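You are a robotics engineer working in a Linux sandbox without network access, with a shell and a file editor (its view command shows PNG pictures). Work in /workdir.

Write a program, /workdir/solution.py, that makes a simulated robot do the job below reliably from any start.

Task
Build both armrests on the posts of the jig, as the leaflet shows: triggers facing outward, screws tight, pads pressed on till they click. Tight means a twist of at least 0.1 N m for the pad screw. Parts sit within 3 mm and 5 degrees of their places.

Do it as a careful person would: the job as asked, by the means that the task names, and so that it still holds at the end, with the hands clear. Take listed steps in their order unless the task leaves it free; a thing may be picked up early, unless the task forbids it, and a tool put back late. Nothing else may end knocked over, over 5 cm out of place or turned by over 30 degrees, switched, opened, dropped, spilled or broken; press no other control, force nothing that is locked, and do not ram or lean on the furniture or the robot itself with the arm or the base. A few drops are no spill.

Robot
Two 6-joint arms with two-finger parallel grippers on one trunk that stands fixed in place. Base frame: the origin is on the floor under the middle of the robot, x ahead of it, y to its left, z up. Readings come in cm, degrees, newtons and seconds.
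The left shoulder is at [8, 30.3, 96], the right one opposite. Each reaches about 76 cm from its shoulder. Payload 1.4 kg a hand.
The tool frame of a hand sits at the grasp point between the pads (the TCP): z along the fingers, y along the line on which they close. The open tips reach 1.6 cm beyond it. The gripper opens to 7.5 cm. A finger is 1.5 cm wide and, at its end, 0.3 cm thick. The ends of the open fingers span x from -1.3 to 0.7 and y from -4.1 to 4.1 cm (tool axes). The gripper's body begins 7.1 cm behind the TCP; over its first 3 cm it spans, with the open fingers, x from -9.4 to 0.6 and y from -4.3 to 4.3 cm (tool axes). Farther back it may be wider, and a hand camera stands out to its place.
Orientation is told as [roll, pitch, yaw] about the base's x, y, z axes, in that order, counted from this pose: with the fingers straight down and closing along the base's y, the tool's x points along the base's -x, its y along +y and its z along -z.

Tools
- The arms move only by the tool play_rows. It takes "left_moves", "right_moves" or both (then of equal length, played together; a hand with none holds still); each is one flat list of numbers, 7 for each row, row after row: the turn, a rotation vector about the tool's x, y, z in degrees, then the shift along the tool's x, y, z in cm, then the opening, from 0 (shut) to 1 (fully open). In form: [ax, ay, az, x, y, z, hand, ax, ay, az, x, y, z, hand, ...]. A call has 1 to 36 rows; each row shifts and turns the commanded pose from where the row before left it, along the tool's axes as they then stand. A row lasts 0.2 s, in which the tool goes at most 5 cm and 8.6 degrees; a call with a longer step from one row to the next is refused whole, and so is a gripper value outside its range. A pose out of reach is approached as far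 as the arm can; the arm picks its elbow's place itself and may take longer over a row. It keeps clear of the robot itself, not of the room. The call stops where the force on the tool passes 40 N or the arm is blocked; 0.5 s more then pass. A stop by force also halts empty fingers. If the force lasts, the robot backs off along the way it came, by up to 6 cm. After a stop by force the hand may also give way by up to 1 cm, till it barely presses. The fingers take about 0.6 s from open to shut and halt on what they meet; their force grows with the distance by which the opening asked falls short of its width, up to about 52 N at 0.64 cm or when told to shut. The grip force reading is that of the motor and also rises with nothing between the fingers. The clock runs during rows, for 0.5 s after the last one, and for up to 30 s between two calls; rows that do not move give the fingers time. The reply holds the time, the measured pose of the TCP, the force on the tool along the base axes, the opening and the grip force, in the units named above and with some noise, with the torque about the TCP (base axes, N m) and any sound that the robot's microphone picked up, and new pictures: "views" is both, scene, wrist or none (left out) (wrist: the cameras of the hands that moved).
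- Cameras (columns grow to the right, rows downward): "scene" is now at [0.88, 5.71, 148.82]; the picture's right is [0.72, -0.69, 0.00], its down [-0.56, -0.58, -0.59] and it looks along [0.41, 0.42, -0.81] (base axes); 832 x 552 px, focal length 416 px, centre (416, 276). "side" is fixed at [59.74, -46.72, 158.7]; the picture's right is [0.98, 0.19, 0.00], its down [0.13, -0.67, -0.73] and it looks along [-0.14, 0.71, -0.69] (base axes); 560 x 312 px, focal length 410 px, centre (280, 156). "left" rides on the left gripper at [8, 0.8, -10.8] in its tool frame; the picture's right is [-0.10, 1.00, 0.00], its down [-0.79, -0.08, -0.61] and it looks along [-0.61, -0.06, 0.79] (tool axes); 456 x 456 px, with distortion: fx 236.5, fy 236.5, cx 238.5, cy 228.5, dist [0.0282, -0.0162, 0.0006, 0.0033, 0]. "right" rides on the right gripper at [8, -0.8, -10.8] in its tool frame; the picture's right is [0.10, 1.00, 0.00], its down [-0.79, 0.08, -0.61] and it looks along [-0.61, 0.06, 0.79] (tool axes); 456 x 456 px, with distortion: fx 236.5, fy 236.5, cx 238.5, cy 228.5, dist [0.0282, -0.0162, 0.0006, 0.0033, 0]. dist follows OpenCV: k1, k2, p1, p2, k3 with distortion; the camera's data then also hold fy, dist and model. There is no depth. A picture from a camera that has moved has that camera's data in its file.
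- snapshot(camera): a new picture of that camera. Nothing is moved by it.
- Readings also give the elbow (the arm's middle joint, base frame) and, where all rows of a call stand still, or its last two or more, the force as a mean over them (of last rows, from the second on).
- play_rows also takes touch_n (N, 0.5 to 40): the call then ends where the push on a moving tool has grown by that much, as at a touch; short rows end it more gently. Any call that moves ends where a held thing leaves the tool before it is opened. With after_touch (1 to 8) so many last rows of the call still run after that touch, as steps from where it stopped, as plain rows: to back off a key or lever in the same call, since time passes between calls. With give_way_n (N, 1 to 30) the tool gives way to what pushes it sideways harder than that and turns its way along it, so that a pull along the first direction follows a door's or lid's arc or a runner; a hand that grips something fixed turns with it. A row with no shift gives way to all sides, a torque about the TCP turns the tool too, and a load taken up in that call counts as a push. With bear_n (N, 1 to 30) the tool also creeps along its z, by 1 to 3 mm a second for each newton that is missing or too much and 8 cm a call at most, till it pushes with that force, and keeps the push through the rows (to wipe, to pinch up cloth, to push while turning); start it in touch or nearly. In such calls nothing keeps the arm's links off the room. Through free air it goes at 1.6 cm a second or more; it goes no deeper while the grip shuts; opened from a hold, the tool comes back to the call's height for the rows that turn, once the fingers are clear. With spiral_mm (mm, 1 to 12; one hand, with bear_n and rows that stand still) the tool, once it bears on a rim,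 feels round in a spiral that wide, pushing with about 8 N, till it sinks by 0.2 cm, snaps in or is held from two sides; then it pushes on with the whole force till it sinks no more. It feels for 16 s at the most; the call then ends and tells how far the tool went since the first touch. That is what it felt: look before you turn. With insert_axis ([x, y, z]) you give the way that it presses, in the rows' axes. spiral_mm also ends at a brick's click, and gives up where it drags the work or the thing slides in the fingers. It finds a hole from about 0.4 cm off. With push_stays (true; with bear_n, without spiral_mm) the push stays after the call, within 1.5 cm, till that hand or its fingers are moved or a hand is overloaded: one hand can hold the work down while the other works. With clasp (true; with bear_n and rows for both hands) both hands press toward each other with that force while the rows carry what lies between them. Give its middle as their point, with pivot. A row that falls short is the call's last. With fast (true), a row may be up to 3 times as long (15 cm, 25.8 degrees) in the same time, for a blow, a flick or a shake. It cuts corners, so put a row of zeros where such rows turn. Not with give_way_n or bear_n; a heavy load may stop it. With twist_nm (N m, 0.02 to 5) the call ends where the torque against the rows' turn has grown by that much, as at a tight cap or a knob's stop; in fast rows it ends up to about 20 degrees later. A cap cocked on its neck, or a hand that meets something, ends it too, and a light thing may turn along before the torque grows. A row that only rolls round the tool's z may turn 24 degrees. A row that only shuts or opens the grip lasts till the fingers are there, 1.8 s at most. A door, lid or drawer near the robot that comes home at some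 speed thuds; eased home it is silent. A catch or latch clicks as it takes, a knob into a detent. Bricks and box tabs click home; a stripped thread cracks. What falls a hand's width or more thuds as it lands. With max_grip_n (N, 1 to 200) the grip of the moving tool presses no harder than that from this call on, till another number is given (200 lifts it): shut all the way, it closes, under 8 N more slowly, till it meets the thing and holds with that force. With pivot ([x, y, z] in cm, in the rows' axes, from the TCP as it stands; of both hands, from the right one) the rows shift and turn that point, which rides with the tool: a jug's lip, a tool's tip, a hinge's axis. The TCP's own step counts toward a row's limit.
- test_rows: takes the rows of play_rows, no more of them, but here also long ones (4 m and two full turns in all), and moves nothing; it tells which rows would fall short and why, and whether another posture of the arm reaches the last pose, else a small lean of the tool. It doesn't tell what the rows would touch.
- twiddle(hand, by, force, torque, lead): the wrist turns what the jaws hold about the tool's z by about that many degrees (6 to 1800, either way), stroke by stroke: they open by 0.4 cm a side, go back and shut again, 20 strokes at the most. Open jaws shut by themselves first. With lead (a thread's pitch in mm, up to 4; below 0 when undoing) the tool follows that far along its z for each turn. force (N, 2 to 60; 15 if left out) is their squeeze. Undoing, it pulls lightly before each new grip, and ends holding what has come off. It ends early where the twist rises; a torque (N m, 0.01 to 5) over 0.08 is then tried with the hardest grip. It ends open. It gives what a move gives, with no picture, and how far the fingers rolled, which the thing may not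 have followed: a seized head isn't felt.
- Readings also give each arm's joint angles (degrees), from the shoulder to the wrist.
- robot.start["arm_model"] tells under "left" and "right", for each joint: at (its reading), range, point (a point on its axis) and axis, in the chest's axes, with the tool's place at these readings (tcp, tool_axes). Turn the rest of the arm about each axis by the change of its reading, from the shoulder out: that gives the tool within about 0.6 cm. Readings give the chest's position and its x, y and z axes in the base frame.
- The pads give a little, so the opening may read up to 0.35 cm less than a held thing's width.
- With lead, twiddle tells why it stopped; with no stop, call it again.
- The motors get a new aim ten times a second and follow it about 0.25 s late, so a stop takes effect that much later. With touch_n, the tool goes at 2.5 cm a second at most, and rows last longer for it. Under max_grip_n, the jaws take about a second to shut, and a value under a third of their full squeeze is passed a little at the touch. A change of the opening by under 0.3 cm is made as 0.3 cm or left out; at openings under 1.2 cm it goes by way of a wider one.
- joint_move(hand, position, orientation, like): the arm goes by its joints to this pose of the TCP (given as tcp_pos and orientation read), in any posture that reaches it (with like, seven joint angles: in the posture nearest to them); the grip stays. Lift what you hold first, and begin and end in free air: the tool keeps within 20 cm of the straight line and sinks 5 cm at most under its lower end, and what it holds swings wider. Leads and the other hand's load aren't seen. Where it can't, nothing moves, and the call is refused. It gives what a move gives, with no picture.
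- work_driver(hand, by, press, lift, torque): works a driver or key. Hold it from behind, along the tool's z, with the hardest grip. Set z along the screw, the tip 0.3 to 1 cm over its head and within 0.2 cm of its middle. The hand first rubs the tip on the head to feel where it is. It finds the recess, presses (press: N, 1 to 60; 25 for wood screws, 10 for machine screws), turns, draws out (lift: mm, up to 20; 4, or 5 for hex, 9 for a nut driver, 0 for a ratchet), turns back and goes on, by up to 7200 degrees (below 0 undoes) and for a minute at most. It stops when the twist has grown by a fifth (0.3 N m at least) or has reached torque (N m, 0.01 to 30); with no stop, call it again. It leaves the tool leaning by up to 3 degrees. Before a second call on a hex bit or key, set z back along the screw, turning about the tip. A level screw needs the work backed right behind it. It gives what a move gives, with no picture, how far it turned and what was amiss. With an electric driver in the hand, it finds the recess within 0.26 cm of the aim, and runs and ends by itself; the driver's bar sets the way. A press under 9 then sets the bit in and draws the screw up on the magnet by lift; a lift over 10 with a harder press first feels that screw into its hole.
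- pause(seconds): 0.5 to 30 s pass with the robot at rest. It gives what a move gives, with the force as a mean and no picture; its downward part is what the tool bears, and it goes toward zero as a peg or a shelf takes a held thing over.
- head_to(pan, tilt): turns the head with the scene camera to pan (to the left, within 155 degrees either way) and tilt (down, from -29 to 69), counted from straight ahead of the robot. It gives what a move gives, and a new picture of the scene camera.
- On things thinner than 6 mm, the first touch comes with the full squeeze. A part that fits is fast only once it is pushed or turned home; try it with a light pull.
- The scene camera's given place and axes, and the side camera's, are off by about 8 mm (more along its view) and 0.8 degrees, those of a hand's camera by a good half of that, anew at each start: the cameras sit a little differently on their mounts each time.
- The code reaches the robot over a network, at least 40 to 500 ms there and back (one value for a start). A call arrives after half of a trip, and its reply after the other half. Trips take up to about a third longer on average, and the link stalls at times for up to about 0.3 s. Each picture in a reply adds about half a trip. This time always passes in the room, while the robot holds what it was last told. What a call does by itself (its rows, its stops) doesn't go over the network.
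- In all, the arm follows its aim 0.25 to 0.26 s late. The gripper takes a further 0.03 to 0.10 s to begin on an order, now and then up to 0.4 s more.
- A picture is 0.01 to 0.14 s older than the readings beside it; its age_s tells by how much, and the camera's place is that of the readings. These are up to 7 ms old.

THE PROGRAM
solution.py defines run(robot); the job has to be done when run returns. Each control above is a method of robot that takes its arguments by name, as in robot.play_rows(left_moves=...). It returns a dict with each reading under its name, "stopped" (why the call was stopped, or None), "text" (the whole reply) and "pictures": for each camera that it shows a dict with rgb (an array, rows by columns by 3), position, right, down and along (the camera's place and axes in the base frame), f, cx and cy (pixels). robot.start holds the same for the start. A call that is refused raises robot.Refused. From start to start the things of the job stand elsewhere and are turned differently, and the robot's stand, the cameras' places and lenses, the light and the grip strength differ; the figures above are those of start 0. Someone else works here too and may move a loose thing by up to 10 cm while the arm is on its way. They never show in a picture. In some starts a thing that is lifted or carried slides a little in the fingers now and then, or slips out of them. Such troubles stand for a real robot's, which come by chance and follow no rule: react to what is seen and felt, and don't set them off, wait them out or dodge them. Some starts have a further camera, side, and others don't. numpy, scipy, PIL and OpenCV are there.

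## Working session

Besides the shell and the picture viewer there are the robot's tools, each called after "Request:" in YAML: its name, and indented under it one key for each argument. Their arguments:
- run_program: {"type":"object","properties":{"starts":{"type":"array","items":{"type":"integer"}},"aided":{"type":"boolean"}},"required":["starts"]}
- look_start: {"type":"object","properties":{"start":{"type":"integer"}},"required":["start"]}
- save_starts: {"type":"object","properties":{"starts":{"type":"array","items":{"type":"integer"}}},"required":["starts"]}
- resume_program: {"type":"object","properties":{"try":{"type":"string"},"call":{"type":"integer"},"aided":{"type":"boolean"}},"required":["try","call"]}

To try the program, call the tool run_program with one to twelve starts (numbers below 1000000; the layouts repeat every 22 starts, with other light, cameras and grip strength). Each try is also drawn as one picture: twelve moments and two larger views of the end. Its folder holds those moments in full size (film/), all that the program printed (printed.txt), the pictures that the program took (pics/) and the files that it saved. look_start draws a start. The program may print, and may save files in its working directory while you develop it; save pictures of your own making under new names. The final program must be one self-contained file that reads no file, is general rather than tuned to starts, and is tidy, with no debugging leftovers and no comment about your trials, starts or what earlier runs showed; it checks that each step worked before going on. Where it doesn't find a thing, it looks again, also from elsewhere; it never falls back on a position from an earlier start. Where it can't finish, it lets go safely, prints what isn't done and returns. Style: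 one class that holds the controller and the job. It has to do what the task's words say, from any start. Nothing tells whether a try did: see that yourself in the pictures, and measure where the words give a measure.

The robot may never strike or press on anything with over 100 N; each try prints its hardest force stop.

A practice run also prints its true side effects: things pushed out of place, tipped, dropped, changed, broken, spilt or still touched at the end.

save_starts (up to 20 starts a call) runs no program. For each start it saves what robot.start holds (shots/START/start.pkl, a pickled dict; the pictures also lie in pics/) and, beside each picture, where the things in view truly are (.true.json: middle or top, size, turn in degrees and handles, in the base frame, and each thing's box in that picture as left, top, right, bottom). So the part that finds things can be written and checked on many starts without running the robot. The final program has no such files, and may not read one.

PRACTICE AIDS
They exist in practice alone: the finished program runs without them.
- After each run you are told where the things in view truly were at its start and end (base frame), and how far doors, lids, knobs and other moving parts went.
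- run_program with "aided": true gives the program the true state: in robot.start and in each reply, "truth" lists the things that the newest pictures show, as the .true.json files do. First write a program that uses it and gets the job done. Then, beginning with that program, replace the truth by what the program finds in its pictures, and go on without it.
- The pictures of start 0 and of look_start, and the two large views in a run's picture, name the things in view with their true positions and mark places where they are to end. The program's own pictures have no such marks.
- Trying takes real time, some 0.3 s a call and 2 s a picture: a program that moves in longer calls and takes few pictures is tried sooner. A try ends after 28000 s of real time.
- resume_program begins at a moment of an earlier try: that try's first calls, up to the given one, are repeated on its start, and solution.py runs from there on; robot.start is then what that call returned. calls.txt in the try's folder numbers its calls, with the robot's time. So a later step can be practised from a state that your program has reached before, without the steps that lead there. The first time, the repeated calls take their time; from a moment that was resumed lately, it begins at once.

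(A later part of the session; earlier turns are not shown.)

```bash
cd /workdir; sed -n 231,440p src/f_job.py; cat src/g_main.py
```

```text
            self.line(arm, askew(side, end, 6, 2.5, 0.3, 0.3, 0.9))
            self.settle(arm, askew(side, end, 6, 2.5, 0.3, 0.3), point, 0.6, 1.1, 0.08, 4, 0.6)
            for pose, force in (((6, 2.5, 0.3, 0.3), [0, 0, -3]), ((6, 2.5, 0.3, 0), [0, -3, -2.5]), ((6, 0, 0.3, 0), [0, -2.5, -3]),
                                ((6, 0, 0, 0), [-4, 0, -3]), ((0, 0, 0, 0, -0.5), [-3, 0, -5]), ((0, 0, 0, 0, -0.9), [0, 0, -6])):
                self.lean(arm, askew(side, end, *pose), point, axes @ force)
            self.lean(arm, self.tool(arm), point, [0, 0, -1], 2)
            self.measure(arm, seat.host)
            self.note('pad', self.misfit(arm.held, seat))
            if self.misfit(arm.held, seat)[1] < 0.55:
                return
            self.line(arm, self.over(arm, seat, seat.part.entry + 0.8), learn=0)
            self.check_grip(arm)
            self.measure(arm, seat.host)
        raise Trouble('the pad does not go onto its plate')

    def press_home(self, pad):
        """Press on the middle of a pad with shut fingers, harder each time, till it clicks."""
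        point, top, options = [0.1, 0, 1.5], apply(pad.pose, [0, 0, 2.72]), []
        tools = np.array([pinch(*top, heading, tilt) for heading in range(-80, 81, 10) for tilt in range(0, 61, 4)])
        for arm in self.arms.values():
            for tool, cost in zip(tools, self.grasp_costs(arm, pad, tools, 0, 2.5)):
                if np.isfinite(cost):
                    q = inverse(arm, tool)
                    way = apply(tool, point) - link_poses(arm, q)[2][:3, 3]
                    force = np.r_[way[:2] / max(-way[2], norm(way[:2]) / 0.4), -1]
                    options.append((cost + 30 * abs(self.lead(arm, q, (point, force))).max(), arm, tool, force))
        if not options:
            raise Trouble('no hand reaches the top of the pad')
        cost, arm, tool, force = min(options, key=first)
        self.note('press', cost, arm.name, inverse(arm, tool), force)
        self.park(self.other(arm))
        self.travel(arm, shift(z=2.5) @ tool)
        self.jaws(arm, 0, 20)
        self.line(arm, shift(z=-0.2) @ tool, learn=0)
        for newtons in (18, 22, 26, 30, 34, 38):
            self.bear(arm, inverse(arm, tool), point, 5)
            self.lean(arm, tool, point, newtons * force, 4, 2)
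            self.note('  pressed', newtons, apply(self.tool(arm), point) - top, self.reply[arm.name + '_wrist_force'])
            self.lean(arm, tool, point, [0, 0, -3], 3, 0)
            if self.heard('snap'):
                break
        self.line(arm, shift(z=2.5) @ tool, learn=0)
        if not self.heard('snap'):
            raise Trouble('the pad did not click')

    def heard(self, word):
        return any(word in sound for sound in self.sounds)

    def insert(self, arm, seat, release):
        """Put the held part into its seat and let go of it."""
        thing, self.sounds = arm.held, []
        if thing.kind == 'pad':
            self.seat_pad(arm, seat)
        else:
            self.enter(arm, seat)
        if thing.kind == 'column':
            self.slide_down(arm, seat)
        elif thing.kind == 'plate':
            self.lay_plate(arm, seat)
        elif thing.kind != 'pad' and self.miss(arm, seat)[2] > release + 0.1:
            self.probe(arm, self.tip(arm), self.miss(arm, seat)[2] - release, 0)
        self.note('down', self.miss(arm, seat))
        self.release(arm, [0, 0, 3.5])
        thing.pose, thing.loose = seat.host.pose @ shift(z=seat.part.stand) @ seat.offset, False
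        share = self.inspect(thing, arm)
        self.note('INSERTED', thing.kind, share, self.misfit(thing, seat))
        found = to_step(inv(seat.host.pose @ seat.offset) @ thing.pose)
        thing.pose = thing.usual = seat.host.pose @ seat.offset @ from_step(found * [1, 1, 0, 0, 0, 1] * (thing.kind in ('trigger', 'plate'))) @ shift(z=seat.part.stand)
        seat.post.parts[seat.name] = thing

    def misfit(self, thing, seat):
        """How far the marks of a part lie beside their places at the most, and how far over them."""
        marks = PARTS[thing.kind].marks
        misses = apply(inv(seat.host.pose) @ thing.pose, marks) - apply(seat.offset, marks)
        return np.array([norm(misses[:, :2]).max(), misses[:, 2].max()])

    def inspect(self, thing, arm):
        """Find where a part has come to rest on the jig; returns how much of its outline is seen there."""
        views = self.views(arm, self.other(arm))
        part = loosened(thing.kind, thing.pose, [0.3, 0.3, 0.5, 4, 4, 4], thing.pose @ shift(*PARTS[thing.kind].middle))
        fixed = [t for t in self.things if not t.loose and t.kind in ('jig', 'column', 'trigger', 'plate') and t is not thing]
        others = [part] + [t for t in self.things if t is not thing]
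        results = fit([(view, item) for item in [part] + fixed for view in views], others, (5, 4, 3, 2, 2), 3)[:2]
        self.note('inspected', results, part.parent.step, pictures=[(view, [part]) for view in views])
        thing.pose = world(part)
        return results[:, 0] @ results[:, 1] / max(results[:, 0].sum(), 1)

    def seats(self, kind, post, hole=0):
        """The poses in which a part may go onto a post; hole tells a screw's place along the column's top."""
        height, yaws = SEATS[kind]
        if kind == 'column':
            host, offsets = self.jig, [shift(0, 7 * post.side, height) @ rot(Z, 90 * post.side)]
        else:
            host = {**post.plan, **post.parts}['plate' if kind == 'pad' else 'column']
            offsets = [shift(1.35 * (kind == 'trigger'), hole, height) @ rot(Z, yaw) for yaw in yaws]
        return [Record(post=post, name=hole or kind, part=PARTS[kind], host=host, offset=offset) for offset in offsets]

    def open_seats(self, kind):
        """The seats that a part of this kind may take next. Of a post's screws the far one comes first, so no hand passes over one."""
        seats = []
        for post in self.posts:
            for name in [name for name in (holes(post) if kind == 'screw' else [kind]) if name not in post.parts][:1]:
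                seats += self.seats(kind, post, name if kind == 'screw' else 0)
        return seats

    # ------------------------------------------------------------ the driver

    def draw_driver(self, screws):
        """Take the driver from its holder, with the arm and the grasp that reach all screws; each is a list of seats."""
        grasps = GRASPS['driver']

        def costs(arm):
            return self.put_costs(arm, self.driver, [self.driver.pose], grasps, 7.5)[0] + sum(
                self.put_costs(arm, self.driver, [seat.host.pose @ seat.offset for seat in seats], grasps, 2.5).min(0) for seats in screws)

        cost, arm, grasp = min(((cost, arm, grasp.pose) for arm in self.arms.values() for cost, grasp in zip(costs(arm), grasps)), key=first)
        if not np.isfinite(cost):
            raise Trouble('no grasp of the driver reaches all screws')
        self.park(self.other(arm))
        arm.opening = FULL_OPENING
        view = self.go_and_look(arm, self.driver.pose @ grasp @ shift(z=-6))
        foot = body('block', self.holder.pose, sigma=[0.6, 0.6, 0.05, 0.1, 0.1, 2])
        pair = [body('driver', DRIVER_STOWED, foot), body('holder', np.eye(4), foot)]
        results = fit([(view, item) for item in pair], pair, (6, 4, 3, 2, 2), 10)
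        self.note('driver', cost, results, foot.step, view.hand.step, pictures=[(view, pair[::-1])])
        if results[0, 1] < 0.5:
            raise Trouble('the driver is not in its holder')
        self.driver.pose, self.holder.pose = map(world, pair)
        self.holder.usual = self.holder.pose
        self.trust(arm, view.hand)
        goal = self.driver.pose @ grasp
        self.line(arm, goal)
        self.settle(arm, goal, FINGERTIPS, -0.15, 0.15, 0.08)
        self.jaws(arm, 0)
        start, arm.aim = self.tool(arm), arm.read.copy()
        arm.held, arm.grip, arm.grip_width = self.driver, inv(start) @ self.driver.pose, grasps[0].width
        self.note('gripped', to_step(inv(goal) @ start), arm.width)
        self.check_grip(arm)
        for rise in range(1, 9):
            self.line(arm, shift(z=rise) @ start, learn=0)
            self.note('  drawn', rise, to_step(inv(self.holder.pose) @ self.driver.pose), self.reply[arm.name + '_wrist_force'])
            if self.tool(arm)[2, 3] < start[2, 3] + rise - 2.5:
                raise Trouble('the driver sticks in its holder')
        return arm

    def set_bit(self, arm, seat):
        """Put the bit into a screw's recess."""
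        self.approach(arm, seat)
        for aside in self.feel_about(arm, seat):
            self.hover(arm, seat, seat.part.mouth, aside, lowest=0.2)
            height = self.miss(arm, seat)[2]
            self.probe(arm, self.tip(arm), height - seat.part.stand + 0.15, height - seat.part.entry - 0.1)
            self.measure(arm, seat.host)
            miss = self.miss(arm, seat)
            self.note('bit', miss)
            if norm(miss[:2] - aside) < 0.17 and miss[2] < seat.part.mouth - 0.16:
                return
            self.hoist(arm, self.tip(arm), seat.part.entry + 0.5 - miss[2])
        raise Trouble('the bit does not find the screw')

    def run_screw(self, arm, seat):
        """Press the driver on till its clutch clicks; returns whether the screw is tight."""
        q = inverse(arm, shift(z=-self.miss(arm, seat)[2] / 2) @ self.tool(arm))
        force, heights, twists, self.sounds = 11.5, [], [], []
        self.bear(arm, q, self.tip(arm), 6)
        while self.bear(arm, q, self.tip(arm), force)['stopped'] and force > 8:
            force -= 1
        for _ in range(30):
            reply = self.call('pause', seconds=2)
            heights.append(self.miss(arm, seat)[2])
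            twists.append(reply[arm.name + '_moment'][2])
            self.note('  run', force, self.miss(arm, seat), twists[-1], reply[arm.name + '_wrist_force'])
            if self.heard('click') or len(heights) > 4 and heights[-5] - heights[-1] < 0.04:
                break
        twisted = self.heard('click') or np.mean(twists[-3:]) - min(twists) > 0.25
        self.bear(arm, q, self.tip(arm), 3)
        # The twist that is left in the bit wedges it in the recess.
        centre = apply(self.tool(arm), self.tip(arm))
        unwound = shift(*centre) @ rot(Z, 8) @ shift(*-centre) @ self.tool(arm)
        self.line(arm, unwound, learn=0, push=(self.tip(arm), [0, 0, -3]))
        self.measure(arm, seat.host)
        miss = self.miss(arm, seat)
        self.note('run', twisted, miss, self.reply[arm.name + '_moment'])
        for turn in (0, 5, -5, 10):
            self.line(arm, shift(z=2.5) @ shift(*centre) @ rot(Z, turn) @ shift(*-centre) @ unwound, learn=0)
            self.note('  out', self.miss(arm, seat))
            if self.miss(arm, seat)[2] > miss[2] + 1.2:
                return twisted and miss[2] < 0.2 and norm(miss[:2]) < 0.25
        raise Trouble('the bit sticks in the screw')

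    def slide_down(self, arm, seat):
        """Let the held part slide down its guide till it stops."""
        for _ in range(12):
            height = self.miss(arm, seat)[2]
            self.line(arm, self.over(arm, seat, max(height - 1, -0.2)), step=0.3, learn=0.3 * (height > 1), push=(self.tip(arm), [0, 0, -0.5]))
            self.note('  slid', self.miss(arm, seat), self.reply[arm.name + '_wrist_force'])
            if self.miss(arm, seat)[2] > height - 0.05:
                return

    def stow_driver(self, arm):
        seat = Record(part=PARTS['driver'], host=self.holder, offset=DRIVER_STOWED)
        self.enter(arm, seat)
        self.slide_down(arm, seat)
        self.note('stowed', self.miss(arm, seat))
        arm.held = None
        self.jaws(arm, FULL_OPENING)
        self.line(arm, self.tool(arm) @ shift(z=-6), learn=0)
        self.driver.pose = self.holder.pose @ DRIVER_STOWED

    # ------------------------------------------------------------ the job

    def take_inventory(self):
        """Find all loose parts; a screw may also lie in a plate."""
        self.survey()
        for kind in ('pad', 'column', 'plate', 'trigger', 'spring'):
            self.locate(kind, 2)
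        if not self.locate('screw', 4, sweep=False):
            riders = 0
            for plate in self.loose('plate'):
                view, plate = self.look_at(plate)
                riders += bool(plate and self.rider(view, plate))
            if not self.locate('screw', 4 - riders):
                self.doubtful = self.loose('plate')
        self.things = [thing for thing in self.things if thing.sure or not thing.loose]

    def rider(self, view, plate):
        """The end of a plate near which a screw lies in it, or 0."""
        if sum(thing.sure for thing in self.loose('screw')) >= 4 or plate.tries > 4:
            return 0
        strength, place = clutter(view, plate, [thing for thing in self.things if thing is not plate])
        self.note('clutter', strength, place, pictures=[(view, [plate])])
        return np.copysign(1, place) if strength > 0.06 or plate in self.doubtful else 0

    def gather(self, step):
        """Bring those parts of later steps into the open that the growing armrests would put out of reach."""
        for thing in [thing for thing in self.things if thing.loose and thing.sure and thing.tries < 3]:
            before = STEPS[:STEPS.index(thing.kind)]
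            if step not in before or thing not in self.things or norm(thing.pose[:2, 3] - self.jig.pose[:2, 3]) > 28:
                continue
            present, grasps = self.things, list(twisted_grasps(thing))
            now = self.pick_costs(thing, grasps).min()
            self.things = [other for other in present if not (other.loose and other.kind in before)] + [
                part for post in self.posts for kind, part in post.plan.items() if kind in before]
            later = self.pick_costs(thing, grasps).min()
            self.things = present
            if later > max(now + 0.3, 1.3):
                self.note('GATHER', thing.kind, thing.pose[:2, 3], now, later)
                self.carry(*self.look_at(thing), False)

    def carry(self, view, thing, direct=True):
        """Take a part that a view has just shown one move nearer to its seat."""
        if thing is None:
            raise Trouble('a part is no longer where it was')
        thing.tries += 1
        end = self.rider(view, thing) if thing.kind == 'plate' and direct else 0
        move = self.choose_move(thing, self.open_seats(thing.kind), direct and not end)
        self.note('MOVE', thing.kind, thing.pose[:2, 3], move.arm.name, move.cost, move.seat and (move.seat.post.side, move.seat.name), bool(move.grasp.twists), inverse(move.arm, thing.pose @ move.grasp.approach), inverse(move.arm, move.target @ move.grasp.pose))
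        self.pick(move.arm, thing, move.grasp)
        if move.seat:
            self.insert(move.arm, move.seat, move.grasp.release)
            return
        if end:
            self.doubtful = [plate for plate in self.doubtful if plate is not thing]
            self.tip_out(move.arm, end, move.target[:3, 3])
        self.put_down(move.arm, move.target)
        if end:
            self.survey()
            self.locate('screw', 4, sweep=False)

    def free_hands(self):
        """Draw the hands back from whatever they are near, and put away what they hold."""
        for arm in self.arms.values():
            if arm.held and arm.width < 0.25:
                self.forget(arm.held)
                arm.held = None
            for _ in range(5):
                higher = shift(z=2) @ self.tool(arm)
                if self.clearance(arm, self.joints(arm), partner=False) < 1 and joint_room(inverse(arm, higher)) > 0:
                    self.line(arm, higher, learn=0)
        for arm in self.arms.values():
            if arm.held is self.driver is not None:
                self.stow_driver(arm)
            elif arm.held:
                self.park(self.other(arm))
                self.set_aside(arm)

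    def mount(self, kind):
        if kind not in self.begun:
            self.gather(kind)
            self.begun.add(kind)
        self.carry(*self.find(kind))

    def press_pad(self, post):
        self.press_home(post.parts['pad'])
        post.tight.add('pad')

    def tighten(self):
        """Drive home all screws that are not yet tight."""
        screws = [(post, hole) for post in self.posts for hole in holes(post) if hole not in post.tight]
        arm = self.draw_driver([self.seats('bit', *screw) for screw in screws])
        for post, hole in screws:
            for _ in range(3):
                seats = self.seats('bit', post, hole)
                seat = seats[self.best_pose(arm, [seat.host.pose @ seat.offset for seat in seats], seats[0].part.entry + 1.5)]
                self.set_bit(arm, seat)
                if self.run_screw(arm, seat):
                    post.tight.add(hole)
                    self.note('TIGHT', post.side, hole)
                    break
            else:
                raise Trouble('a screw does not come tight')
        self.stow_driver(arm)

    def to_do(self):
        """What is left of the job, in the leaflet's order: for each step its name and the action that takes it further."""
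        steps = []
        for kind in STEPS:
            if kind == 'pad':
                steps += [('tighten the screws', self.tighten)] * any(set(holes(post)) - post.tight for post in self.posts)
                steps += [('press a pad home', partial(self.press_pad, post)) for post in self.posts if 'pad' in set(post.parts) - post.tight]
            if self.open_seats(kind):
                steps.append(('mount a %s' % kind, partial(self.mount, kind)))
        return steps

    def progress(self):
        return sum(len(post.parts) + len(post.tight) for post in self.posts)

    def build(self):
        if not self.posts:
            self.set_up()
            self.checkpoint('setup')
        if not self.begun:
            self.take_inventory()
            self.checkpoint('inventory')
        best, idle = 0, 0
        while self.to_do():
            name, action = self.to_do()[0]
            try:
                action()
            except Trouble as trouble:
                print('Setback while trying to %s: %s' % (name, trouble))
                self.note('TROUBLE', trouble)
                self.setbacks += 1
                self.free_hands()
                self.survey()
            self.checkpoint('%04d' % self.n)
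            idle += 1
            if self.progress() > best:
                best, idle, self.setbacks = self.progress(), 0, 0
            if idle > 12 or self.setbacks > 7:
                raise Trouble('failed to ' + name)
        self.park(*self.arms.values())
```

```bash
cd /workdir; cat src/b2_models.py src/b3_vision.py
```

```text
# ---------------------------------------------------------------- how things look: lists of convex pieces

def prism(x0, x1, y0, y1, z0, z1, corner=0.0, bevel=0.0):
    """Corners of a box with rounded upright edges and rounded rims."""
    arc = np.radians(np.linspace(0, 90, 6 if corner > 0.5 else 4 if corner else 1))
    rims = [(bevel * (1 - np.sin(a)), bevel * (1 - np.cos(a))) for a in np.radians([0, 30, 60, 90] if bevel else [0])]
    return np.array([[(x1 if sx > 0 else x0) - sx * (corner - (corner - inset) * np.cos(a)),
                      (y1 if sy > 0 else y0) - sy * (corner - (corner - inset) * np.sin(a)), z]
                     for rise, inset in rims for z in (z0 + rise, z1 - rise)
                     for sx in (1, -1) for sy in (1, -1) for a in arc])


def disc(x, y, z, radius):
    a = np.linspace(0, 2 * np.pi, 24, endpoint=False)
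    return np.c_[x + radius * np.cos(a), y + radius * np.sin(a), np.full(24, z)]


def rod(x, y, z0, z1, radius, top_radius=None):
    return np.vstack([disc(x, y, z0, radius), disc(x, y, z1, top_radius or radius)])


def piece(*corners, outline=True, solid=True):
    """A convex solid, or a flat mark on one. Solids hide what lies behind them."""
    points = np.vstack(corners)
    solid = solid and np.linalg.svd(points - points.mean(0), compute_uv=False)[2] > 1e-6
    planes = np.unique(ConvexHull(points).equations.round(4), axis=0) if solid else None
    centre = (points.min(0) + points.max(0)) / 2
    return Record(points=points, planes=planes, outline=outline, centre=centre, radius=norm(points - centre).max())


def slab(x0, x1, y0, y1, z0, z1, corner=0.0):
    """A box whose top face shows against its sides."""
    return [piece(prism(x0, x1, y0, y1, z0, z1, corner)), piece(prism(x0, x1, y0, y1, z1, z1, corner))]


def post_pieces(side):
    top = prism(-1.61, 1.61, 6.29, 7.71, 9.5, 9.5) * [1, side, 1]
    holes = [piece(disc(0, z, 7.92 * side, 0.22)[:, [0, 2, 1]]) for z in np.linspace(3.96, 8.38, 5)]
    return [piece(prism(-1.8, 1.8, 6.1, 7.91, 1.96, 9.04) * [1, side, 1], top), piece(top)] + holes


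def column_pieces():
    walls = [(-1.89, 1.89, 1.22, 4.79, 6, 8.4), (1.13, 1.89, 0.74, 1.3, 6, 8.4), (-1.89, -1.13, -0.1, 1.3, 6, 8.4), (-1.89, 1.89, -0.1, 1.3, 6, 6.8)]
    return ([piece(prism(-1.5, 1.5, -2.39, 2.39, 0, 6, 0.2)), piece(prism(-1.89, 1.89, -4.79, 4.79, 6, 8.4), solid=False),
             piece(prism(-1.13, 1.13, -1.22, 1.22, 8.4, 8.4)), piece(disc(0, 3.6, 8.4, 0.31)), piece(disc(0, -3.6, 8.4, 0.31))]
            + [piece(prism(*wall) * [1, side, 1], outline=False) for wall in walls for side in (1, -1)])


def finger_pieces():
    levels = [np.array([[0.61, 0, z], [0.61, thick, z], [back, inner, z], [back, inner + 0.26, z]])
              for z, thick, back, inner in [(1.47, 0.25, -0.43, 0), (1.14, 0.34, -0.8, 0), (-0.06, 0.55, -1.76, 0),
                                            (-1.26, 0.75, -2.87, 0.07), (-2.46, 1.23, -4.16, 0.19)]]
    return [piece(upper, lower, outline='rim') for upper, lower in zip(levels, levels[1:])]


PAD_TOP = prism(-2.77, 2.77, -10.01, 10.01, -1, 2.72, 1.79, 0.84)
SHINY = ('spring', 'screw')
MODELS = {
    'jig': (slab(-6, 6, -12.5, 12.5, 0.1, 1.35) + slab(-4, 4, -1.17, 1.17, 2.2, 2.65) + slab(-14.03, -11.02, -8, 8, 0, 1.55)
            + [piece(prism(-2.15, 2.15, -7.9, 7.9, 1.5, 1.96)), piece(prism(-5.73, -4.46, -2.27, 2.27, 1.5, 1.5))]
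            + [piece(disc(x, y, 1.47, 0.39)) for x in (-4.8, 4.8) for y in (-11.32, 11.32)]
            + [piece(disc(x, 0, 2.65, 0.39)) for x in (-3.1, 3.1)]
            + [piece(disc(-12.52, y, 1.55, 0.28)) for y in (-5.4, -1.8, 1.8, 5.4)] + post_pieces(1) + post_pieces(-1)),
    'column': column_pieces(),
    'trigger': slab(-2.43, -0.28, -1.19, 1.19, 0, 1.45) + [
        piece(prism(-0.28, 0.92, -0.68, 0.68, 0, 1.45)), piece(prism(0.92, 2.43, -1.18, 1.18, 0, 1.45, 0.25, 0.25)),
        piece(disc(-1.35, 0, 1.45, 0.65))],
    'spring': [piece(rod(0, 0, 0, 1.82, 0.59))],
    'plate': [piece(prism(-1.98, 1.98, -7, 7, 0, 0.2)), piece(prism(-1.98, -1.78, -7, 7, 0, 1.08)), piece(prism(1.78, 1.98, -7, 7, 0, 1.08)),
              piece(disc(0, 0, 0.2, 0.72)), piece(disc(0, 3.6, 0.2, 0.41)), piece(disc(0, -3.6, 0.2, 0.41))],
    'screw': [piece(rod(0, 0, 0, 0.32, 0.47), disc(0, 0, 0.44, 0.2), outline='rim'),
              piece(rod(0, 0, -1.25, 0, 0.245), disc(0, 0, -1.4, 0.13), outline='rim')],
    'pad': [piece(PAD_TOP[PAD_TOP[:, 2] > 1], prism(-2.77, 2.77, -10.01, 10.01, 0, 0, 1.79))],
    'driver': [piece(prism(-2.1, 2.1, -2.09, 2.09, 11.4, 22, 0.59, 0.56)), piece(rod(0, 0, 8.77, 9.58, 0.68, 1.45), disc(0, 0, 11.4, 1.45)),
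               piece(rod(0, 0, 0.89, 8.8, 0.32), disc(0, 0, 0.04, 0.07)),
               piece(prism(-2.91, -1.2, -0.38, 0.38, 9.99, 10.85)), piece(prism(1.2, 2.08, -0.38, 0.38, 9.99, 10.85))],
    'holder': slab(-3.24, 3.7, -13.71, 5.22, 0, 7.04) + [piece(disc(0, 0, 7.04, 0.37)), piece(rod(0, -8.5, 7.5, 19.6, 1.5), outline=False)],
    'block': [],
    'finger': finger_pieces(),
    'finger base': [piece(prism(-4.2, 0.7, 0, 1.3, -2.6, -2.6), prism(-7.4, 0.7, 0, 2.3, -4.6, -4.6), outline=False),
                    piece(prism(-9.6, 0.8, 0, 2.5, -6.4, -4.6), outline=False)],
    'palm': [piece(prism(-9.7, 0.9, -4.6, 4.6, -8.8, -5.2), outline=False), piece(rod(-4.4, 0, -20, -8.8, 3.2), outline=False)],
    'camera': [piece(prism(7, 10.4, -2.2, 2.2, -13.7, -10.3), outline=False), piece(prism(-2, 8, -1, 1, -12.7, -11.5), outline=False)],
    'upper arm': [piece(prism(-4.5, 4.5, -5.5, 5.5, -4, 31), outline=False)],
    'forearm': [piece(prism(-10, 0, -5, 5, -3, 8), prism(-9.5, -2.5, -4.5, 4.5, 8, 28), outline=False)],
    'wrist': [piece(prism(-4, 7, -4.5, 4.5, -3, 11), outline=False)],
}


# ---------------------------------------------------------------- fitting models to pictures

def body(kind, pose, parent=None, sigma=None):
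    """Something with a pose, given in its parent's frame; sigma says how far a fit may shift and turn it."""
    return Record(kind=kind, pose=pose, usual=pose, parent=parent, sigma=sigma, step=np.zeros(6), loose=False, sure=False, tries=0)


def world(item):
    pose = item.pose @ from_step(item.step) if item.step.any() else item.pose
    return pose if item.parent is None else world(item.parent) @ pose


def lineage(item):
    return [] if item is None else [item] + lineage(item.parent)


def finger_bodies(hand, opening):
    return [body(kind, np.diag([1, side, 1, 1]) @ shift(y=opening / 2), hand) for kind in ('finger', 'finger base') for side in (1, -1)]


def picture_pose(picture):
    u, _, vt = np.linalg.svd(np.array([picture['right'], picture['down'], picture['along']], float).T)
    pose = shift(*picture['position'])
    pose[:3, :3] = u @ vt
    return pose


def against_mat(rgb):
    """Logarithms of red by green, blue by green and green, counted from the colour of the mat."""
    red, green, blue = np.moveaxis(np.log(rgb + 8), 2, 0)
    colour = np.dstack([red - green, blue - green, green])
    some = colour[::4, ::4].reshape(-1, 3)
    some = some[(abs(some - [-0.21, -0.12, 5]) < [0.14, 0.17, 0.9]).all(1)]
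    if len(some) < 50:
        return colour - np.float32([-0.17, -0.15, 5])
    return colour - np.median(some[abs(some[:, 0] - np.percentile(some[:, 0], 35)) < 0.03], axis=0)


def make_view(picture, camera, robot_parts):
    rgb = cv2.GaussianBlur(picture['rgb'].astype(np.float32), (0, 0), 0.6)
    grey = rgb.mean(2, keepdims=True)
    tint = (rgb[..., 0] - rgb[..., 1]) / (rgb[..., 0] + rgb[..., 1] + 25)
    return Record(rgb=rgb, image=2.5 * (rgb - grey) + 0.58 * grey, tint=tint, colour=against_mat(rgb),
                  camera=camera, robot_parts=robot_parts,
                  focal=np.array([picture['f'], picture.get('fy', picture['f'])]),
                  centre=np.array([picture['cx'], picture['cy']]), dist=np.array(picture.get('dist', np.zeros(5))))


def distort(view, xy):
    k, x, y = view.dist, xy[..., 0], xy[..., 1]
    r = np.minimum(x * x + y * y, 2.5)
    gain = 1 + r * (k[0] + r * (k[1] + r * k[4]))
    return np.stack([x * gain + 2 * k[2] * x * y + k[3] * (r + 2 * x * x), y * gain + k[2] * (r + 2 * y * y) + 2 * k[3] * x * y], -1)


def pixels(view, points):
    """Pixels of points that are given in the camera's frame."""
    return distort(view, points[..., :2] / np.maximum(points[..., 2:], 1e-3)) * view.focal + view.centre


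def project(view, points):
    return pixels(view, apply(inv(world(view.camera)), points))


def on_plane(view, uv, height):
    """Where the rays through pixels meet a level plane."""
    xy = seen = (np.asarray(uv, float) - view.centre) / view.focal
    for _ in range(4):
        xy = xy + seen - distort(view, xy)
    eye = world(view.camera)
    rays = xy @ eye[:3, :2].T + eye[:3, 2]
    return eye[:3, 3] + rays * (height - eye[2, 3]) / np.minimum(rays[..., 2:], -1e-3)


def hidden(points, eye, blockers):
    """Which points a solid piece hides from the eye; blockers are pairs of a body and a margin."""
    blocked = np.zeros(len(points), bool)
    for item, margin in blockers:
        frame = inv(world(item))
        start = apply(frame, points)
        ray = apply(frame, eye) - start
        length = norm(ray)
        ray /= length[:, None]
        for part in MODELS[item.kind]:
            if part.planes is not None:
                along = np.clip(((part.centre - start) * ray).sum(1), 0, length)
                near = np.nonzero(~blocked & (norm(start + ray * along[:, None] - part.centre) < part.radius + 0.3))[0]
                if len(near):
                    rate = ray[near] @ part.planes[:, :3].T + 1e-9
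                    meet = (margin - part.planes[:, 3] - start[near] @ part.planes[:, :3].T) / rate
                    enter = np.where(rate < 0, meet, 0).max(1)
                    leave = np.where(rate > 0, meet, np.inf).min(1)
                    blocked[near] = (leave > np.maximum(enter, 0.1)) & (enter < length[near])
    return blocked


def outline_points(view, item, others):
    """Points along the visible outlines of a body's pieces, with the outward normals in the picture."""
    eye, pose = world(view.camera), world(item)
    local = inv(eye) @ pose
    points, normals, sources, shadows = [np.zeros((0, 3))], [np.zeros((0, 2))], [np.zeros((0, 4))], []
    for index, part in enumerate(MODELS[item.kind]):
        corners = apply(local, part.points)
        if not part.outline or corners[:, 2].min() < 1.5:
            continue
        flat_corners = corners[:, :2] / corners[:, 2:] * view.focal
        ring = cv2.convexHull(flat_corners.astype(np.float32), returnPoints=False)[:, 0]
        ring = np.r_[ring, ring[0]]
        sides = np.diff(flat_corners[ring], axis=0)
        if part.outline == 'rim':
            shadows.append((index, flat_corners[ring[:-1]], unit(sides)[:, ::-1] * [1, -1]))
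        ends = np.r_[0, np.cumsum(norm(sides))]
        if ends[-1] < 12:
            continue
        count = int(np.clip(ends[-1] / 3, 8, 6 * np.sqrt(ends[-1])))
        at = (np.arange(count) + 0.5) * ends[-1] / count
        before, k, after = (np.searchsorted(ends, (at + d) % ends[-1], 'right') - 1 for d in (-1.2, 0, 1.2))
        smooth = (unit(sides[before]) * unit(sides[after])).sum(1) > 0.55
        share = ((at - ends[k]) / (ends[k + 1] - ends[k]))[:, None]
        points.append((part.points[ring[k]] * (1 - share) + part.points[ring[k + 1]] * share)[smooth])
        normals.append((unit(sides[k])[:, ::-1] * [1, -1])[smooth])
        sources.append(np.c_[np.full(count, index), ring[k], ring[k + 1], share][smooth])
    points, normals, sources = map(np.vstack, (points, normals, sources))
    seen = apply(local, points)
    uv = pixels(view, seen)
    keep = (uv > 2).all(1) & (uv < np.array(view.rgb.shape[1::-1]) - 3).all(1)
    outside = seen[:, :2] / seen[:, 2:] * view.focal + normals
    for _, corners, outward in shadows:
        keep &= ~np.isin(sources[:, 0], [index for index, *_ in shadows]) | (((outside[:, None] - corners) * outward).sum(2).max(1) > 0)
    blockers = [(other, -0.04) for other in others] + [(part, -0.04 if part is item else 0.1) for part in view.robot_parts]
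    keep[keep] = ~hidden(apply(pose, points[keep]), eye[:3, 3], blockers)
    return points[keep], normals[keep], uv[keep], sources[keep]


def edge_profiles(image, uv, normals, reach):
    """Edge strength along each normal, in steps of half a pixel from -reach to reach."""
    offsets = np.arange(-2 * reach - 1, 2 * reach + 2) / 2
    lines = uv[:, None] + normals[:, None] * offsets[:, None]
    across = normals[:, None, ::-1] * [1, -1]
    colours = sum(cv2.remap(image, (lines + side * across).astype(np.float32), None, cv2.INTER_LINEAR,
                            borderMode=cv2.BORDER_REPLICATE) for side in (-0.8, 0, 0.8)) / 3
    change = colours[:, 2:] - colours[:, :-2]
    return 4 * abs(change) if image.ndim == 2 else norm(change) / (colours.mean((1, 2))[:, None] + 30)


def edge_strength(view, item, uv, normals, reach):
    """Shiny things go by their tint where they lie on the mat, and elsewhere by their outermost edge."""
    if item.kind not in SHINY:
        return edge_profiles(view.image, uv, normals, reach)
    if world(item)[2, 3] < TABLE + 0.62 and item.loose:
        return edge_profiles(view.tint, uv, normals, reach)
    wide = edge_profiles(view.image, uv, normals, reach + 3)
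    peaks = np.where((wide >= np.roll(wide, 1, 1)) & (wide >= np.roll(wide, -1, 1)), wide, 0)
    outer = np.max([np.roll(peaks, -k, 1) for k in range(3, 7)], 0)
    return (wide * np.where(outer > np.maximum(0.05, 0.3 * wide), 0.15, 1))[:, 6:-6]


def find_edges(view, item, uv, normals, reach, slide):
    """Offsets along the normals to the nearest clear edges, and their weights. Slide lets the outline move as a whole first."""
    strength = edge_strength(view, item, uv, normals, reach + slide)
    offsets = np.arange(strength.shape[1]) / 2 - reach - slide
    clear = np.minimum(strength, 0.08 + 0.15 * strength)
    rows, expected = np.arange(len(uv)), np.zeros(len(uv))
    if slide:
        moves = np.array([m for m in itertools.product(np.arange(-slide, slide + 0.5), repeat=2) if np.hypot(*m) <= slide])
        scores = clear[rows, np.rint(2 * (moves @ normals.T + reach + slide)).astype(int)].mean(1)
        expected = normals @ moves[(scores * (1 - 0.1 * norm(moves) / slide)).argmax()]
    peak = (strength[:, 1:-1] >= strength[:, :-2]) & (strength[:, 1:-1] >= strength[:, 2:])
    distance = (offsets[1:-1] - expected[:, None]) / reach
    score = peak * clear[:, 1:-1] * np.exp(-1.4 * distance ** 2) * (abs(distance) <= 1)
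    k = score.argmax(1) + 1
    a, b, c = strength[rows, k - 1], strength[rows, k], strength[rows, k + 1]
    found = offsets[k] + 0.5 * np.clip((a - c) / (2 * (a - 2 * b + c) - 1e-9), -0.5, 0.5)
    return found, np.where(score.max(1) > 0, np.clip((b - 0.02) / 0.08, 0, 1), 0)


def edge_slopes(view, spots, normals):
    """For points on an outline, how many pixels it moves along its normal for each cm that the point moves."""
    eye = world(view.camera)
    seen = apply(inv(eye), spots)
    return np.c_[normals, -(normals * seen[:, :2]).sum(1) / seen[:, 2]] * view.focal[0] / seen[:, 2:] @ eye[:3, :3].T


def information(view, item, others):
    """How well a view tells the shifts and turns of a body, along the body's own axes."""
    points, normals, _, _ = outline_points(view, item, others)
    slopes = edge_slopes(view, apply(world(item), points), normals) @ world(item)[:3, :3]
    jacobian = np.c_[slopes, np.radians(np.cross(points, slopes))]
    jacobian -= jacobian.sum(0) / (len(points) + 6)
    return jacobian.T @ jacobian / (0.4 + len(points) / 100)


def step_slopes(view, item, points, normals, free):
    """For points on a body's outline, how many pixels it moves along its normal with each step of the free bodies."""
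    spots = apply(world(item), points)
    slope, columns = edge_slopes(view, spots, normals), [np.zeros((len(spots), 0))]
    for b in free:
        sign, frame = (b in lineage(item)) - (b in lineage(view.camera)), world(b)
        columns += [sign * slope @ frame[:3, :3], sign * np.radians(np.cross(spots - frame[:3, 3], slope)) @ frame[:3, :3]]
    return np.hstack(columns)


def search(sightings, others, free, spread=2.0, reach=16, count=120):
    """Let the outlines snap to edges from many first guesses at the free bodies' steps, and keep the best outcome."""
    sigma, slopes, profiles, shares = np.concatenate([b.sigma for b in free]), [], [], []
    for view, item in sightings:
        points, normals, uv, _ = outline_points(view, item, others)
        if len(uv):
            slopes.append(step_slopes(view, item, points, normals, free) * sigma)
            profiles.append(edge_strength(view, item, uv, normals, reach))
            shares.append(np.full(len(uv), 1 / np.sqrt(1 + len(uv) / 50)))
    if not slopes:
        return
    slopes, strength, shares = np.vstack(slopes), np.vstack(profiles), np.concatenate(shares)
    peaks = (strength >= np.roll(strength, 1, 1)) * (strength >= np.roll(strength, -1, 1)) * np.clip((strength - 0.02) / 0.08, 0, 0.85 + strength)
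    offsets, rows = np.arange(strength.shape[1]) / 2 - reach, np.arange(len(slopes))
    steps = np.random.default_rng(0).normal(size=(count, len(sigma))) * np.linspace(0, 1.5 * spread, count)[:, None]
    for width in (5, 4, 3, 2, 2, 1.5, 1.5):
        lures = peaks[:, None] * np.float32(np.exp(-1.4 * ((offsets - offsets[:, None]) / width) ** 2))
        at = np.rint(2 * (steps @ slopes.T + reach)).astype(int).clip(0, len(offsets) - 1)
        found, weights = offsets[lures.argmax(2)[rows, at]], lures.max(2)[rows, at] * shares
        scores = weights.sum(1) - 5 * np.log(1 + (steps ** 2).sum(1) / 5)
        weighted = slopes.T * weights[:, None]
        steps = np.linalg.solve(weighted @ slopes + np.eye(len(sigma)) / spread, weighted @ found[..., None])[..., 0]
    for b, step in zip(free, (steps[scores.argmax()] * sigma).reshape(-1, 6)):
        b.step = b.step + step


def fit(sightings, others, reaches=(4, 3, 2, 2), slide=0):
    """Move the free bodies till the outlines of each (view, body) pair lie on edges. Leaves each one's covariance.

    Returns for each pair how many outline points are in view and the share of them that lies on an edge."""
    free = []
    for view, item in sightings:
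        free += [b for b in lineage(view.camera) + lineage(item) if b.sigma is not None and b not in free]
    prior = np.concatenate([np.broadcast_to(b.sigma, 6) for b in free] + [np.zeros(0)]) ** -2.0
    for stage, reach in enumerate(reaches):
        measured = []
        for view, item in sightings:
            points, normals, uv, _ = outline_points(view, item, others)
            found, weights = find_edges(view, item, uv, normals, reach, slide * (stage == 0)) if len(uv) else (np.zeros(0),) * 2
            measured.append((points, normals, (uv * normals).sum(1) + found, weights))
        for repeat in range(3):
            normal_matrix = np.diag(prior)
            pull = prior * np.concatenate([b.step for b in free] + [np.zeros(0)])
            results = []
            for (view, item), (points, normals, targets, weights) in zip(sightings, measured):
                miss = (project(view, apply(world(item), points)) * normals).sum(1) - targets
                jacobian = step_slopes(view, item, points, normals, free)
                scale = 0.25 * reach + (slide if stage == repeat == 0 else 0)
                w = weights / (1 + (miss / scale) ** 2) / 0.6 ** 2
                # Blur and glare widen or narrow a whole outline a little; that says nothing of its distance.
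                swell = w @ jacobian / (w.sum() + 0.25 ** -2)
                normal_matrix += jacobian.T @ (jacobian * w[:, None]) - np.outer(w @ jacobian, swell)
                pull += jacobian.T @ (w * miss) - swell * (w @ miss)
                results.append((len(miss), ((abs(miss) < 1) * (weights > 0.15)).sum() / max(len(miss), 1)))
            covariance = np.linalg.inv(normal_matrix)
            for k, (b, change) in enumerate(zip(free, (covariance @ pull).reshape(-1, 6))):
                b.step = b.step - change
                b.covariance = covariance[6 * k:6 * k + 6, 6 * k:6 * k + 6]
    return np.array(results)


def accept(item):
    """Take a fitted step over into a body's pose."""
    item.pose, item.step = item.pose @ from_step(item.step), np.zeros(6)
```

```bash
cd /workdir; cat src/b4_detect.py; cat sm.py off2.py mo.py tr.py hv.sh; nproc; free -g; df -h /workdir | tail -1; ls runs | tail -15
```

```text
# ---------------------------------------------------------------- finding loose parts

# Colour against the mat, its spread, and the cell size (cm) at which a part is searched for.
LOOKS = {
    'pad': ([0.16, 0.13, -1.15], [0.05, 0.06, 0.4], 0.5),
    'column': ([0.16, 0.13, -0.95], [0.05, 0.06, 0.5], 0.4),
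    'plate': ([0.21, -0.1, 0.05], [0.045, 0.08, 0.55], 0.3),
    'trigger': ([0.72, -0.43, -0.5], [0.17, 0.22, 0.6], 0.2),
    'screw': ([0.21, -0.14, -0.2], [0.06, 0.07, 0.7], 0.1),
    'spring': ([0.15, 0.06, -0.3], [0.05, 0.06, 0.9], 0.1),
}


def likeness(colour, kind):
    """How much of each colour is that of a part; small parts are seen blended with the mat."""
    mean, spread = np.float32(LOOKS[kind][:2])
    share = np.clip(colour[..., :1] / mean[0], 0, 1) if kind in SHINY else np.float32([1])
    return share[..., 0] / (1 + (((colour - share * mean) / spread) ** 2).sum(-1) ** 2 / 25)


def silhouettes(view, items, margin):
    mask = np.zeros(view.rgb.shape[:2], np.uint8)
    for item in items:
        local = inv(world(view.camera)) @ world(item)
        for part in MODELS[item.kind]:
            corners = apply(local, part.points)
            if corners[:, 2].min() > 1:
                cv2.fillConvexPoly(mask, cv2.convexHull(pixels(view, corners).round().astype(np.int32)), 1)
    return cv2.dilate(mask, np.ones((2 * margin + 1,) * 2))


def stencil(kind, pose, eye, middle, cell, half):
    """Weights that favour a part's silhouette, as the eye sees it on a level plane, and those of a band round it."""
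    mask = np.zeros((2 * half + 1,) * 2, np.uint8)
    for part in MODELS[kind]:
        rays = apply(pose, part.points) - eye
        corners = (eye + rays * (middle[2] - eye[2]) / np.minimum(rays[:, 2:], -1) - middle)[:, :2] / cell + half
        cv2.fillConvexPoly(mask, cv2.convexHull((16 * corners).round().astype(np.int32)), 1, shift=4)
    band = cv2.dilate(mask, cv2.getStructuringElement(cv2.MORPH_ELLIPSE, (9, 9))) - cv2.dilate(mask, np.ones((3, 3)))
    return np.float32(mask / mask.sum()), np.float32(band / max(band.sum(), 1))


def detect(view, kind, known, centre, reach, count, rests=1):
    """The likeliest poses of a kind of part on the table near a place, as (score, pose), best first."""
    cell, eye = LOOKS[kind][2], world(view.camera)[:3, 3]
    corners = np.vstack([part.points for part in MODELS[kind]])
    size = np.ptp(corners, axis=0)
    height = TABLE + (0.4 if kind == 'screw' else size[2] / 2)
    half = int(0.75 * size.max() / cell) + 6
    steps = np.arange(-int(reach / cell) - 2 * half, int(reach / cell) + 2 * half + 1) * cell
    spots = np.dstack([*np.meshgrid(centre[0] + steps, centre[1] + steps), np.full((len(steps),) * 2, height)])
    uv = project(view, spots.reshape(-1, 3)).reshape(len(steps), -1, 2).astype(np.float32)
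    covered = silhouettes(view, known + view.robot_parts, 2) > 0
    alike = likeness(view.colour, kind)
    busy = np.maximum(alike, (0.9 if kind in SHINY else 0.5) * np.clip(view.colour[..., 0] / 0.15, 0, 1))
    alike, busy = (cv2.remap(np.float32(np.where(covered, 0.15, layer)), uv, None, cv2.INTER_LINEAR, borderValue=0.15)
                   for layer in (alike, busy))
    width = np.sqrt(size.min() * size.max()) / cell
    blobs = cv2.GaussianBlur(alike, (0, 0), 0.3 * width) - cv2.GaussianBlur(busy, (0, 0), 0.9 * width)
    blobs[norm(spots[..., :2] - centre[:2]) > reach] = 0

    def match(at, rest, yaw, slack):
        window = tuple(slice(k - half - slack, k + half + slack + 1) for k in at)
        inside, band = stencil(kind, flat(*spots[at][:2], yaw) @ rest, eye, spots[at], cell, half)
        scores = cv2.matchTemplate(alike[window], inside, cv2.TM_CCORR) - cv2.matchTemplate(busy[window], band, cv2.TM_CCORR)
        _, score, _, place = cv2.minMaxLoc(scores)
        return score, (at[0] + place[1] - slack, at[1] + place[0] - slack), rest, yaw

    found = []
    for _ in range(count):
        seed = np.unravel_index(blobs.argmax(), blobs.shape)
        if blobs[seed] < 0.06:
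            break
        best = max((match(seed, rest, yaw, half // 2) for rest, period in RESTS[kind][:rests] for yaw in range(0, period, 12)), key=first)
        for turn in (6, 3, 2):
            best = max((match(best[1], best[2], best[3] + k * turn, half // 6) for k in (-2, -1, 0, 1, 2)), key=first)
        found.append((best[0], flat(*spots[best[1]][:2], best[3]) @ best[2]))
        blobs[norm(spots - spots[seed]) < 0.6 * size.min() + 0.3] = 0
        blobs[(abs(apply(inv(found[-1][1]), spots)[..., :2]) < size[:2] / 2 + 0.2 * size.max() + 0.4).all(-1)
              & (norm(spots[..., :2] - found[-1][1][:2, 3]) < size.max())] = 0
    found.sort(key=first, reverse=True)
    return [(score, pose) for k, (score, pose) in enumerate(found)
            if all(norm(pose[:2, 3] - better[:2, 3]) > 0.8 * size.min() + 0.3 for _, better in found[:k])]


def loosened(kind, pose, sigma, pivot=None, parent=None):
    """A body that a fit may shift and turn about a pivot."""
    pivot = pose if pivot is None else pivot
    return body(kind, inv(pivot) @ pose, body('block', pivot, parent, sigma))


def resting(kind, pose, spread=0.6, turn=6):
    """A body that may slide and turn on the table."""
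    part = loosened(kind, pose, [spread, spread, 0.04, 0.15, 0.15, turn], shift(*pose[:3, 3]))
    part.loose = True
    return part


def brightness(view, pose, points):
    uv = project(view, apply(pose, points)).astype(np.float32)
    return cv2.remap(view.colour[..., 2], uv[None], None, cv2.INTER_LINEAR, borderMode=cv2.BORDER_REPLICATE)[0]


def turned_right(view, kind, pose):
    """Of a pose and its half turn, the one in which a column's slot or a trigger's cup lies where the picture has it."""
    def evidence(option):
        if kind == 'column':
            gap, wall = ([[x, y, 8.4] for x in (1.35, 1.5, 1.65) for y in ys] for ys in (np.linspace(-0.5, 0.5, 5), (-2, -1.6, 1.6, 2)))
        else:
            gap, wall = disc(-1.35, 0, 1.45, 0.35), disc(-1.35, 0, 1.45, 0.9)
        return abs(brightness(view, option, gap) - np.median(brightness(view, option, wall))).mean()

    return max(pose, pose @ rot(Z, 180), key=evidence) if kind in ('column', 'trigger') else pose


def recognise(view, kind, pose, known):
    """Fit a part's outline from a rough pose; returns the pose, and the share of the outline that lies on edges."""
    part = resting(kind, turned_right(view, kind, pose), turn=20 if kind == 'screw' else 6)
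    seen, share = fit([(view, part)], known + [part], (3, 3, 2, 2) if kind in SHINY else (6, 5, 4, 3, 2, 2), 3)[0]
    return turned_right(view, kind, world(part)), share * (seen > 10)


def in_view(view, points, others, margin=0.5):
    uv = project(view, points)
    inside = (uv > 30).all(1) & (uv < np.array(view.rgb.shape[1::-1]) - 30).all(1)
    return inside & ~hidden(points, world(view.camera)[:3, 3], [(item, margin) for item in others + view.robot_parts])


def clutter(view, plate, others):
    """How strongly something stands out against the floor of a plate, and where along the plate that is."""
    x, y = np.meshgrid(np.arange(-1.6, 1.65, 0.1), np.arange(-6.8, 6.85, 0.1))
    floor = np.c_[x.ravel(), y.ravel(), np.full(x.size, 0.2)]
    grey = brightness(view, plate.pose, floor).reshape(x.shape)
    plain = np.minimum(np.hypot(x, y) - 0.72, np.hypot(x, abs(y) - 3.6) - 0.41) > 0.25
    plain &= in_view(view, apply(plate.pose, floor), others, 0.3).reshape(x.shape)
    odd = plain * np.minimum(abs(grey - median_filter(grey, (55, 1), mode='mirror')), 0.5)
    odd = cv2.GaussianBlur(odd, (0, 0), 3.5, borderType=cv2.BORDER_CONSTANT)
    return odd.max(), y.ravel()[odd.argmax()]


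def patches(view, mask, least, height):
    """For each patch of at least so many pixels in a mask, where its rays meet a level plane."""
    _, labels, stats, _ = cv2.connectedComponentsWithStats(mask.astype(np.uint8))
    return [on_plane(view, np.argwhere(labels == k)[:, ::-1], height) for k in np.nonzero(stats[1:, 4] >= least)[0] + 1]


def zone(pose, *boxes):
    """Room that the arms keep out of."""
    item = body('block', pose)
    item.boxes = boxes
    return item
import sys,glob,re
# compact summary of runs
for d in sorted(sum((glob.glob('runs/%s'%a) or glob.glob('runs/%s_*'%a) for a in sys.argv[1:]),[]),key=lambda d:(d[:8],int(d.split('start')[-1]))):
    out=[];L=open(d+'/notes.txt').read().split('\n');m0=0;dips=0
    for k,l in enumerate(L):
        w=l.split()
        if len(w)<2 or not w[0].isdigit(): continue
        n=w[0]
        if w[1]=='MOVE':
            m0=int(n);dips=0;arm='L' if ' left ' in l else 'R'
            if ' None ' in l: out.append('%s>%s'%(w[2][:2],'~'*(' True ' in l)))
        elif w[1] in('probed','bit','pad'): dips+=1
        elif w[1]=='INSERTED':
            sh,a,b=[float(x) for x in re.findall(r'-?[\d.]+',l.split(w[2])[1])[:3]]
            odd=sh<(0.5 if w[2]=='screw' else 0.75) or a>dict(screw=.2,pad=.2).get(w[2],.11)
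            out.append('%s%s%d/%d%s'%(w[2][:2],arm,dips,int(n)-m0,'(@%s %.2f %.2f %.2f)'%(n,sh,a,b) if odd else ''));dips=0
        elif w[1]=='TIGHT': out.append('T%d'%dips);dips=0
        elif w[1]=='GATHER': out.append('G')
        elif w[1]=='NARROW': out.append('N@'+n)
        elif w[1]=='tipped': out.append('tip@'+n)
        elif w[1]=='TROUBLE': out.append('\n   !!%s %s\n  '%(n,' '.join(w[2:])[:90]))
        elif w[1]=='!!' and w[3]!='None' : out.append('stop@%s(%s)'%(n,' '.join(w[3:])[15:70]))
        elif w[1]=='!!' and 'click' not in l: out.append('%s@%s'%(w[-1].strip("']"),n))
        elif w[1]=='CHECKPOINT' and w[2]=='inventory': out.append('inv%s'%n)
        elif w[1]=='FAILED': out.append('\n   FAILED@%s %s'%(n,' / '.join(x.strip() for x in L[k+1:] if x.strip() and not x[0].isdigit() and '^' not in x and '~' not in x)[-260:]))
        elif w[1] in('HALTED','DONE'): out.append(w[1])
        elif w[1]=='END': out.append('@'+' '.join([n]+w[2:]))
    print(d[5:].replace('_start','_')+':',*out)
from dv import *
import devb
class R: start={}
def load(state): return Dev(R,state)
def restore(D,L,i,cams):
    """put D into the state at log index i, with pictures from neighbouring snapshots"""
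    for h,a in D.arms.items():
        s=L[i][3][h];a.read=s['read'];a.slack=s['slack'];a.base=s['base'];a.width=s['width'];a.offset=s['offset']
    D.reply={'pictures':{k:v for j in cams for k,v in L[j][2]['pictures'].items()}}
def pairs(L): return [i for i in range(1,len(L)-1) if L[i][0]==L[i+1][0]=='snapshot' and L[i-1][0]!='snapshot']
def view_at(D,L,i):
    restore(D,L,i,[i]);n=[k for k in L[i][2]['pictures'] if k in('left','right')][0]
    return D.views(D.arms[n])[0]
def loadrun(run,state):
    f=sorted(glob.glob('runs/%s/state_%s*.pkl'%(run,state)))[0];D=load(f);D.out=sys.stdout
    return D,pickle.load(open('runs/%s/log.pkl'%run,'rb'))
import sys,glob,cv2
from vis0 import tile
# mo.py cols size run:call ...
F=[f for a in sys.argv[3:] for f in sorted(glob.glob('runs/%s/o%03d_*.jpg'%(a.split(':')[0].replace('_','_start'),int(a.split(':')[1]))))]
tile([cv2.resize(cv2.imread(f),(int(sys.argv[2]),)*2,interpolation=cv2.INTER_AREA) for f in F],int(sys.argv[1]),labels=[f.split('/')[1][9:]+' '+f.split('/')[-1][1:-4] for f in F])
import shutil;shutil.copy('v/a.png','v/b.png')
from off2 import *
# tr.py run state side name from to
run,st,side,name,i0,i1=sys.argv[1:7];D,L=loadrun(run,st)
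post=[p for p in D.posts if p.side==int(side)][0];kind=name if name.isalpha() else 'screw'
seat=D.seats(kind,post,0 if name.isalpha() else float(name))[0];last=None
for i in range(int(i0),int(i1)+1):
    if L[i][0]=='snapshot': continue
    restore(D,L,i,[]);h=[h for h in L[i][3] if L[i][3][h]['held']]
    if not h: continue
    a=D.arms[h[0]];s=L[i][3][h[0]];tip=apply(inv(seat.host.pose)@D.tool(a)@s['grip'],PARTS[kind].marks[0])-apply(seat.offset,PARTS[kind].marks[0])
    rows=len(L[i][1].get(h[0]+'_moves',[]))//7
    print(i,rows,fmt(tip),'dq',fmt(s['read']-last['read']) if last else '','aim-q',fmt(s['aim']-s['read']),'V' if L[i+1][0]=='snapshot' else '');last=s
#!/bin/bash
# hv.sh run from to
awk -v a=$2 -v b=$3 '$1>=a && $1<=b' runs/$1/notes.txt | grep -E "^[0-9]+ (hover|probed|down|laid|bit|pad |gripped|run)" | sed -E 's/ hover//; s/(-?)0\./\1./g' | awk '{printf "%s; ", $0} /probed|laid|bit|pad|down|grip|run/ {printf "\n"}'
2
               total        used        free      shared  buff/cache   available
Mem:               3           0           2           0           1           3
Swap:              0           0           0
/dev/vda        252G   18G   64G  22% /
053_start12
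053_start7
054_start1
054_start10
054_start11
054_start13
054_start16
054_start2
054_start3
054_start4
054_start5
054_start6
054_start8
054_start9
055_start1
```

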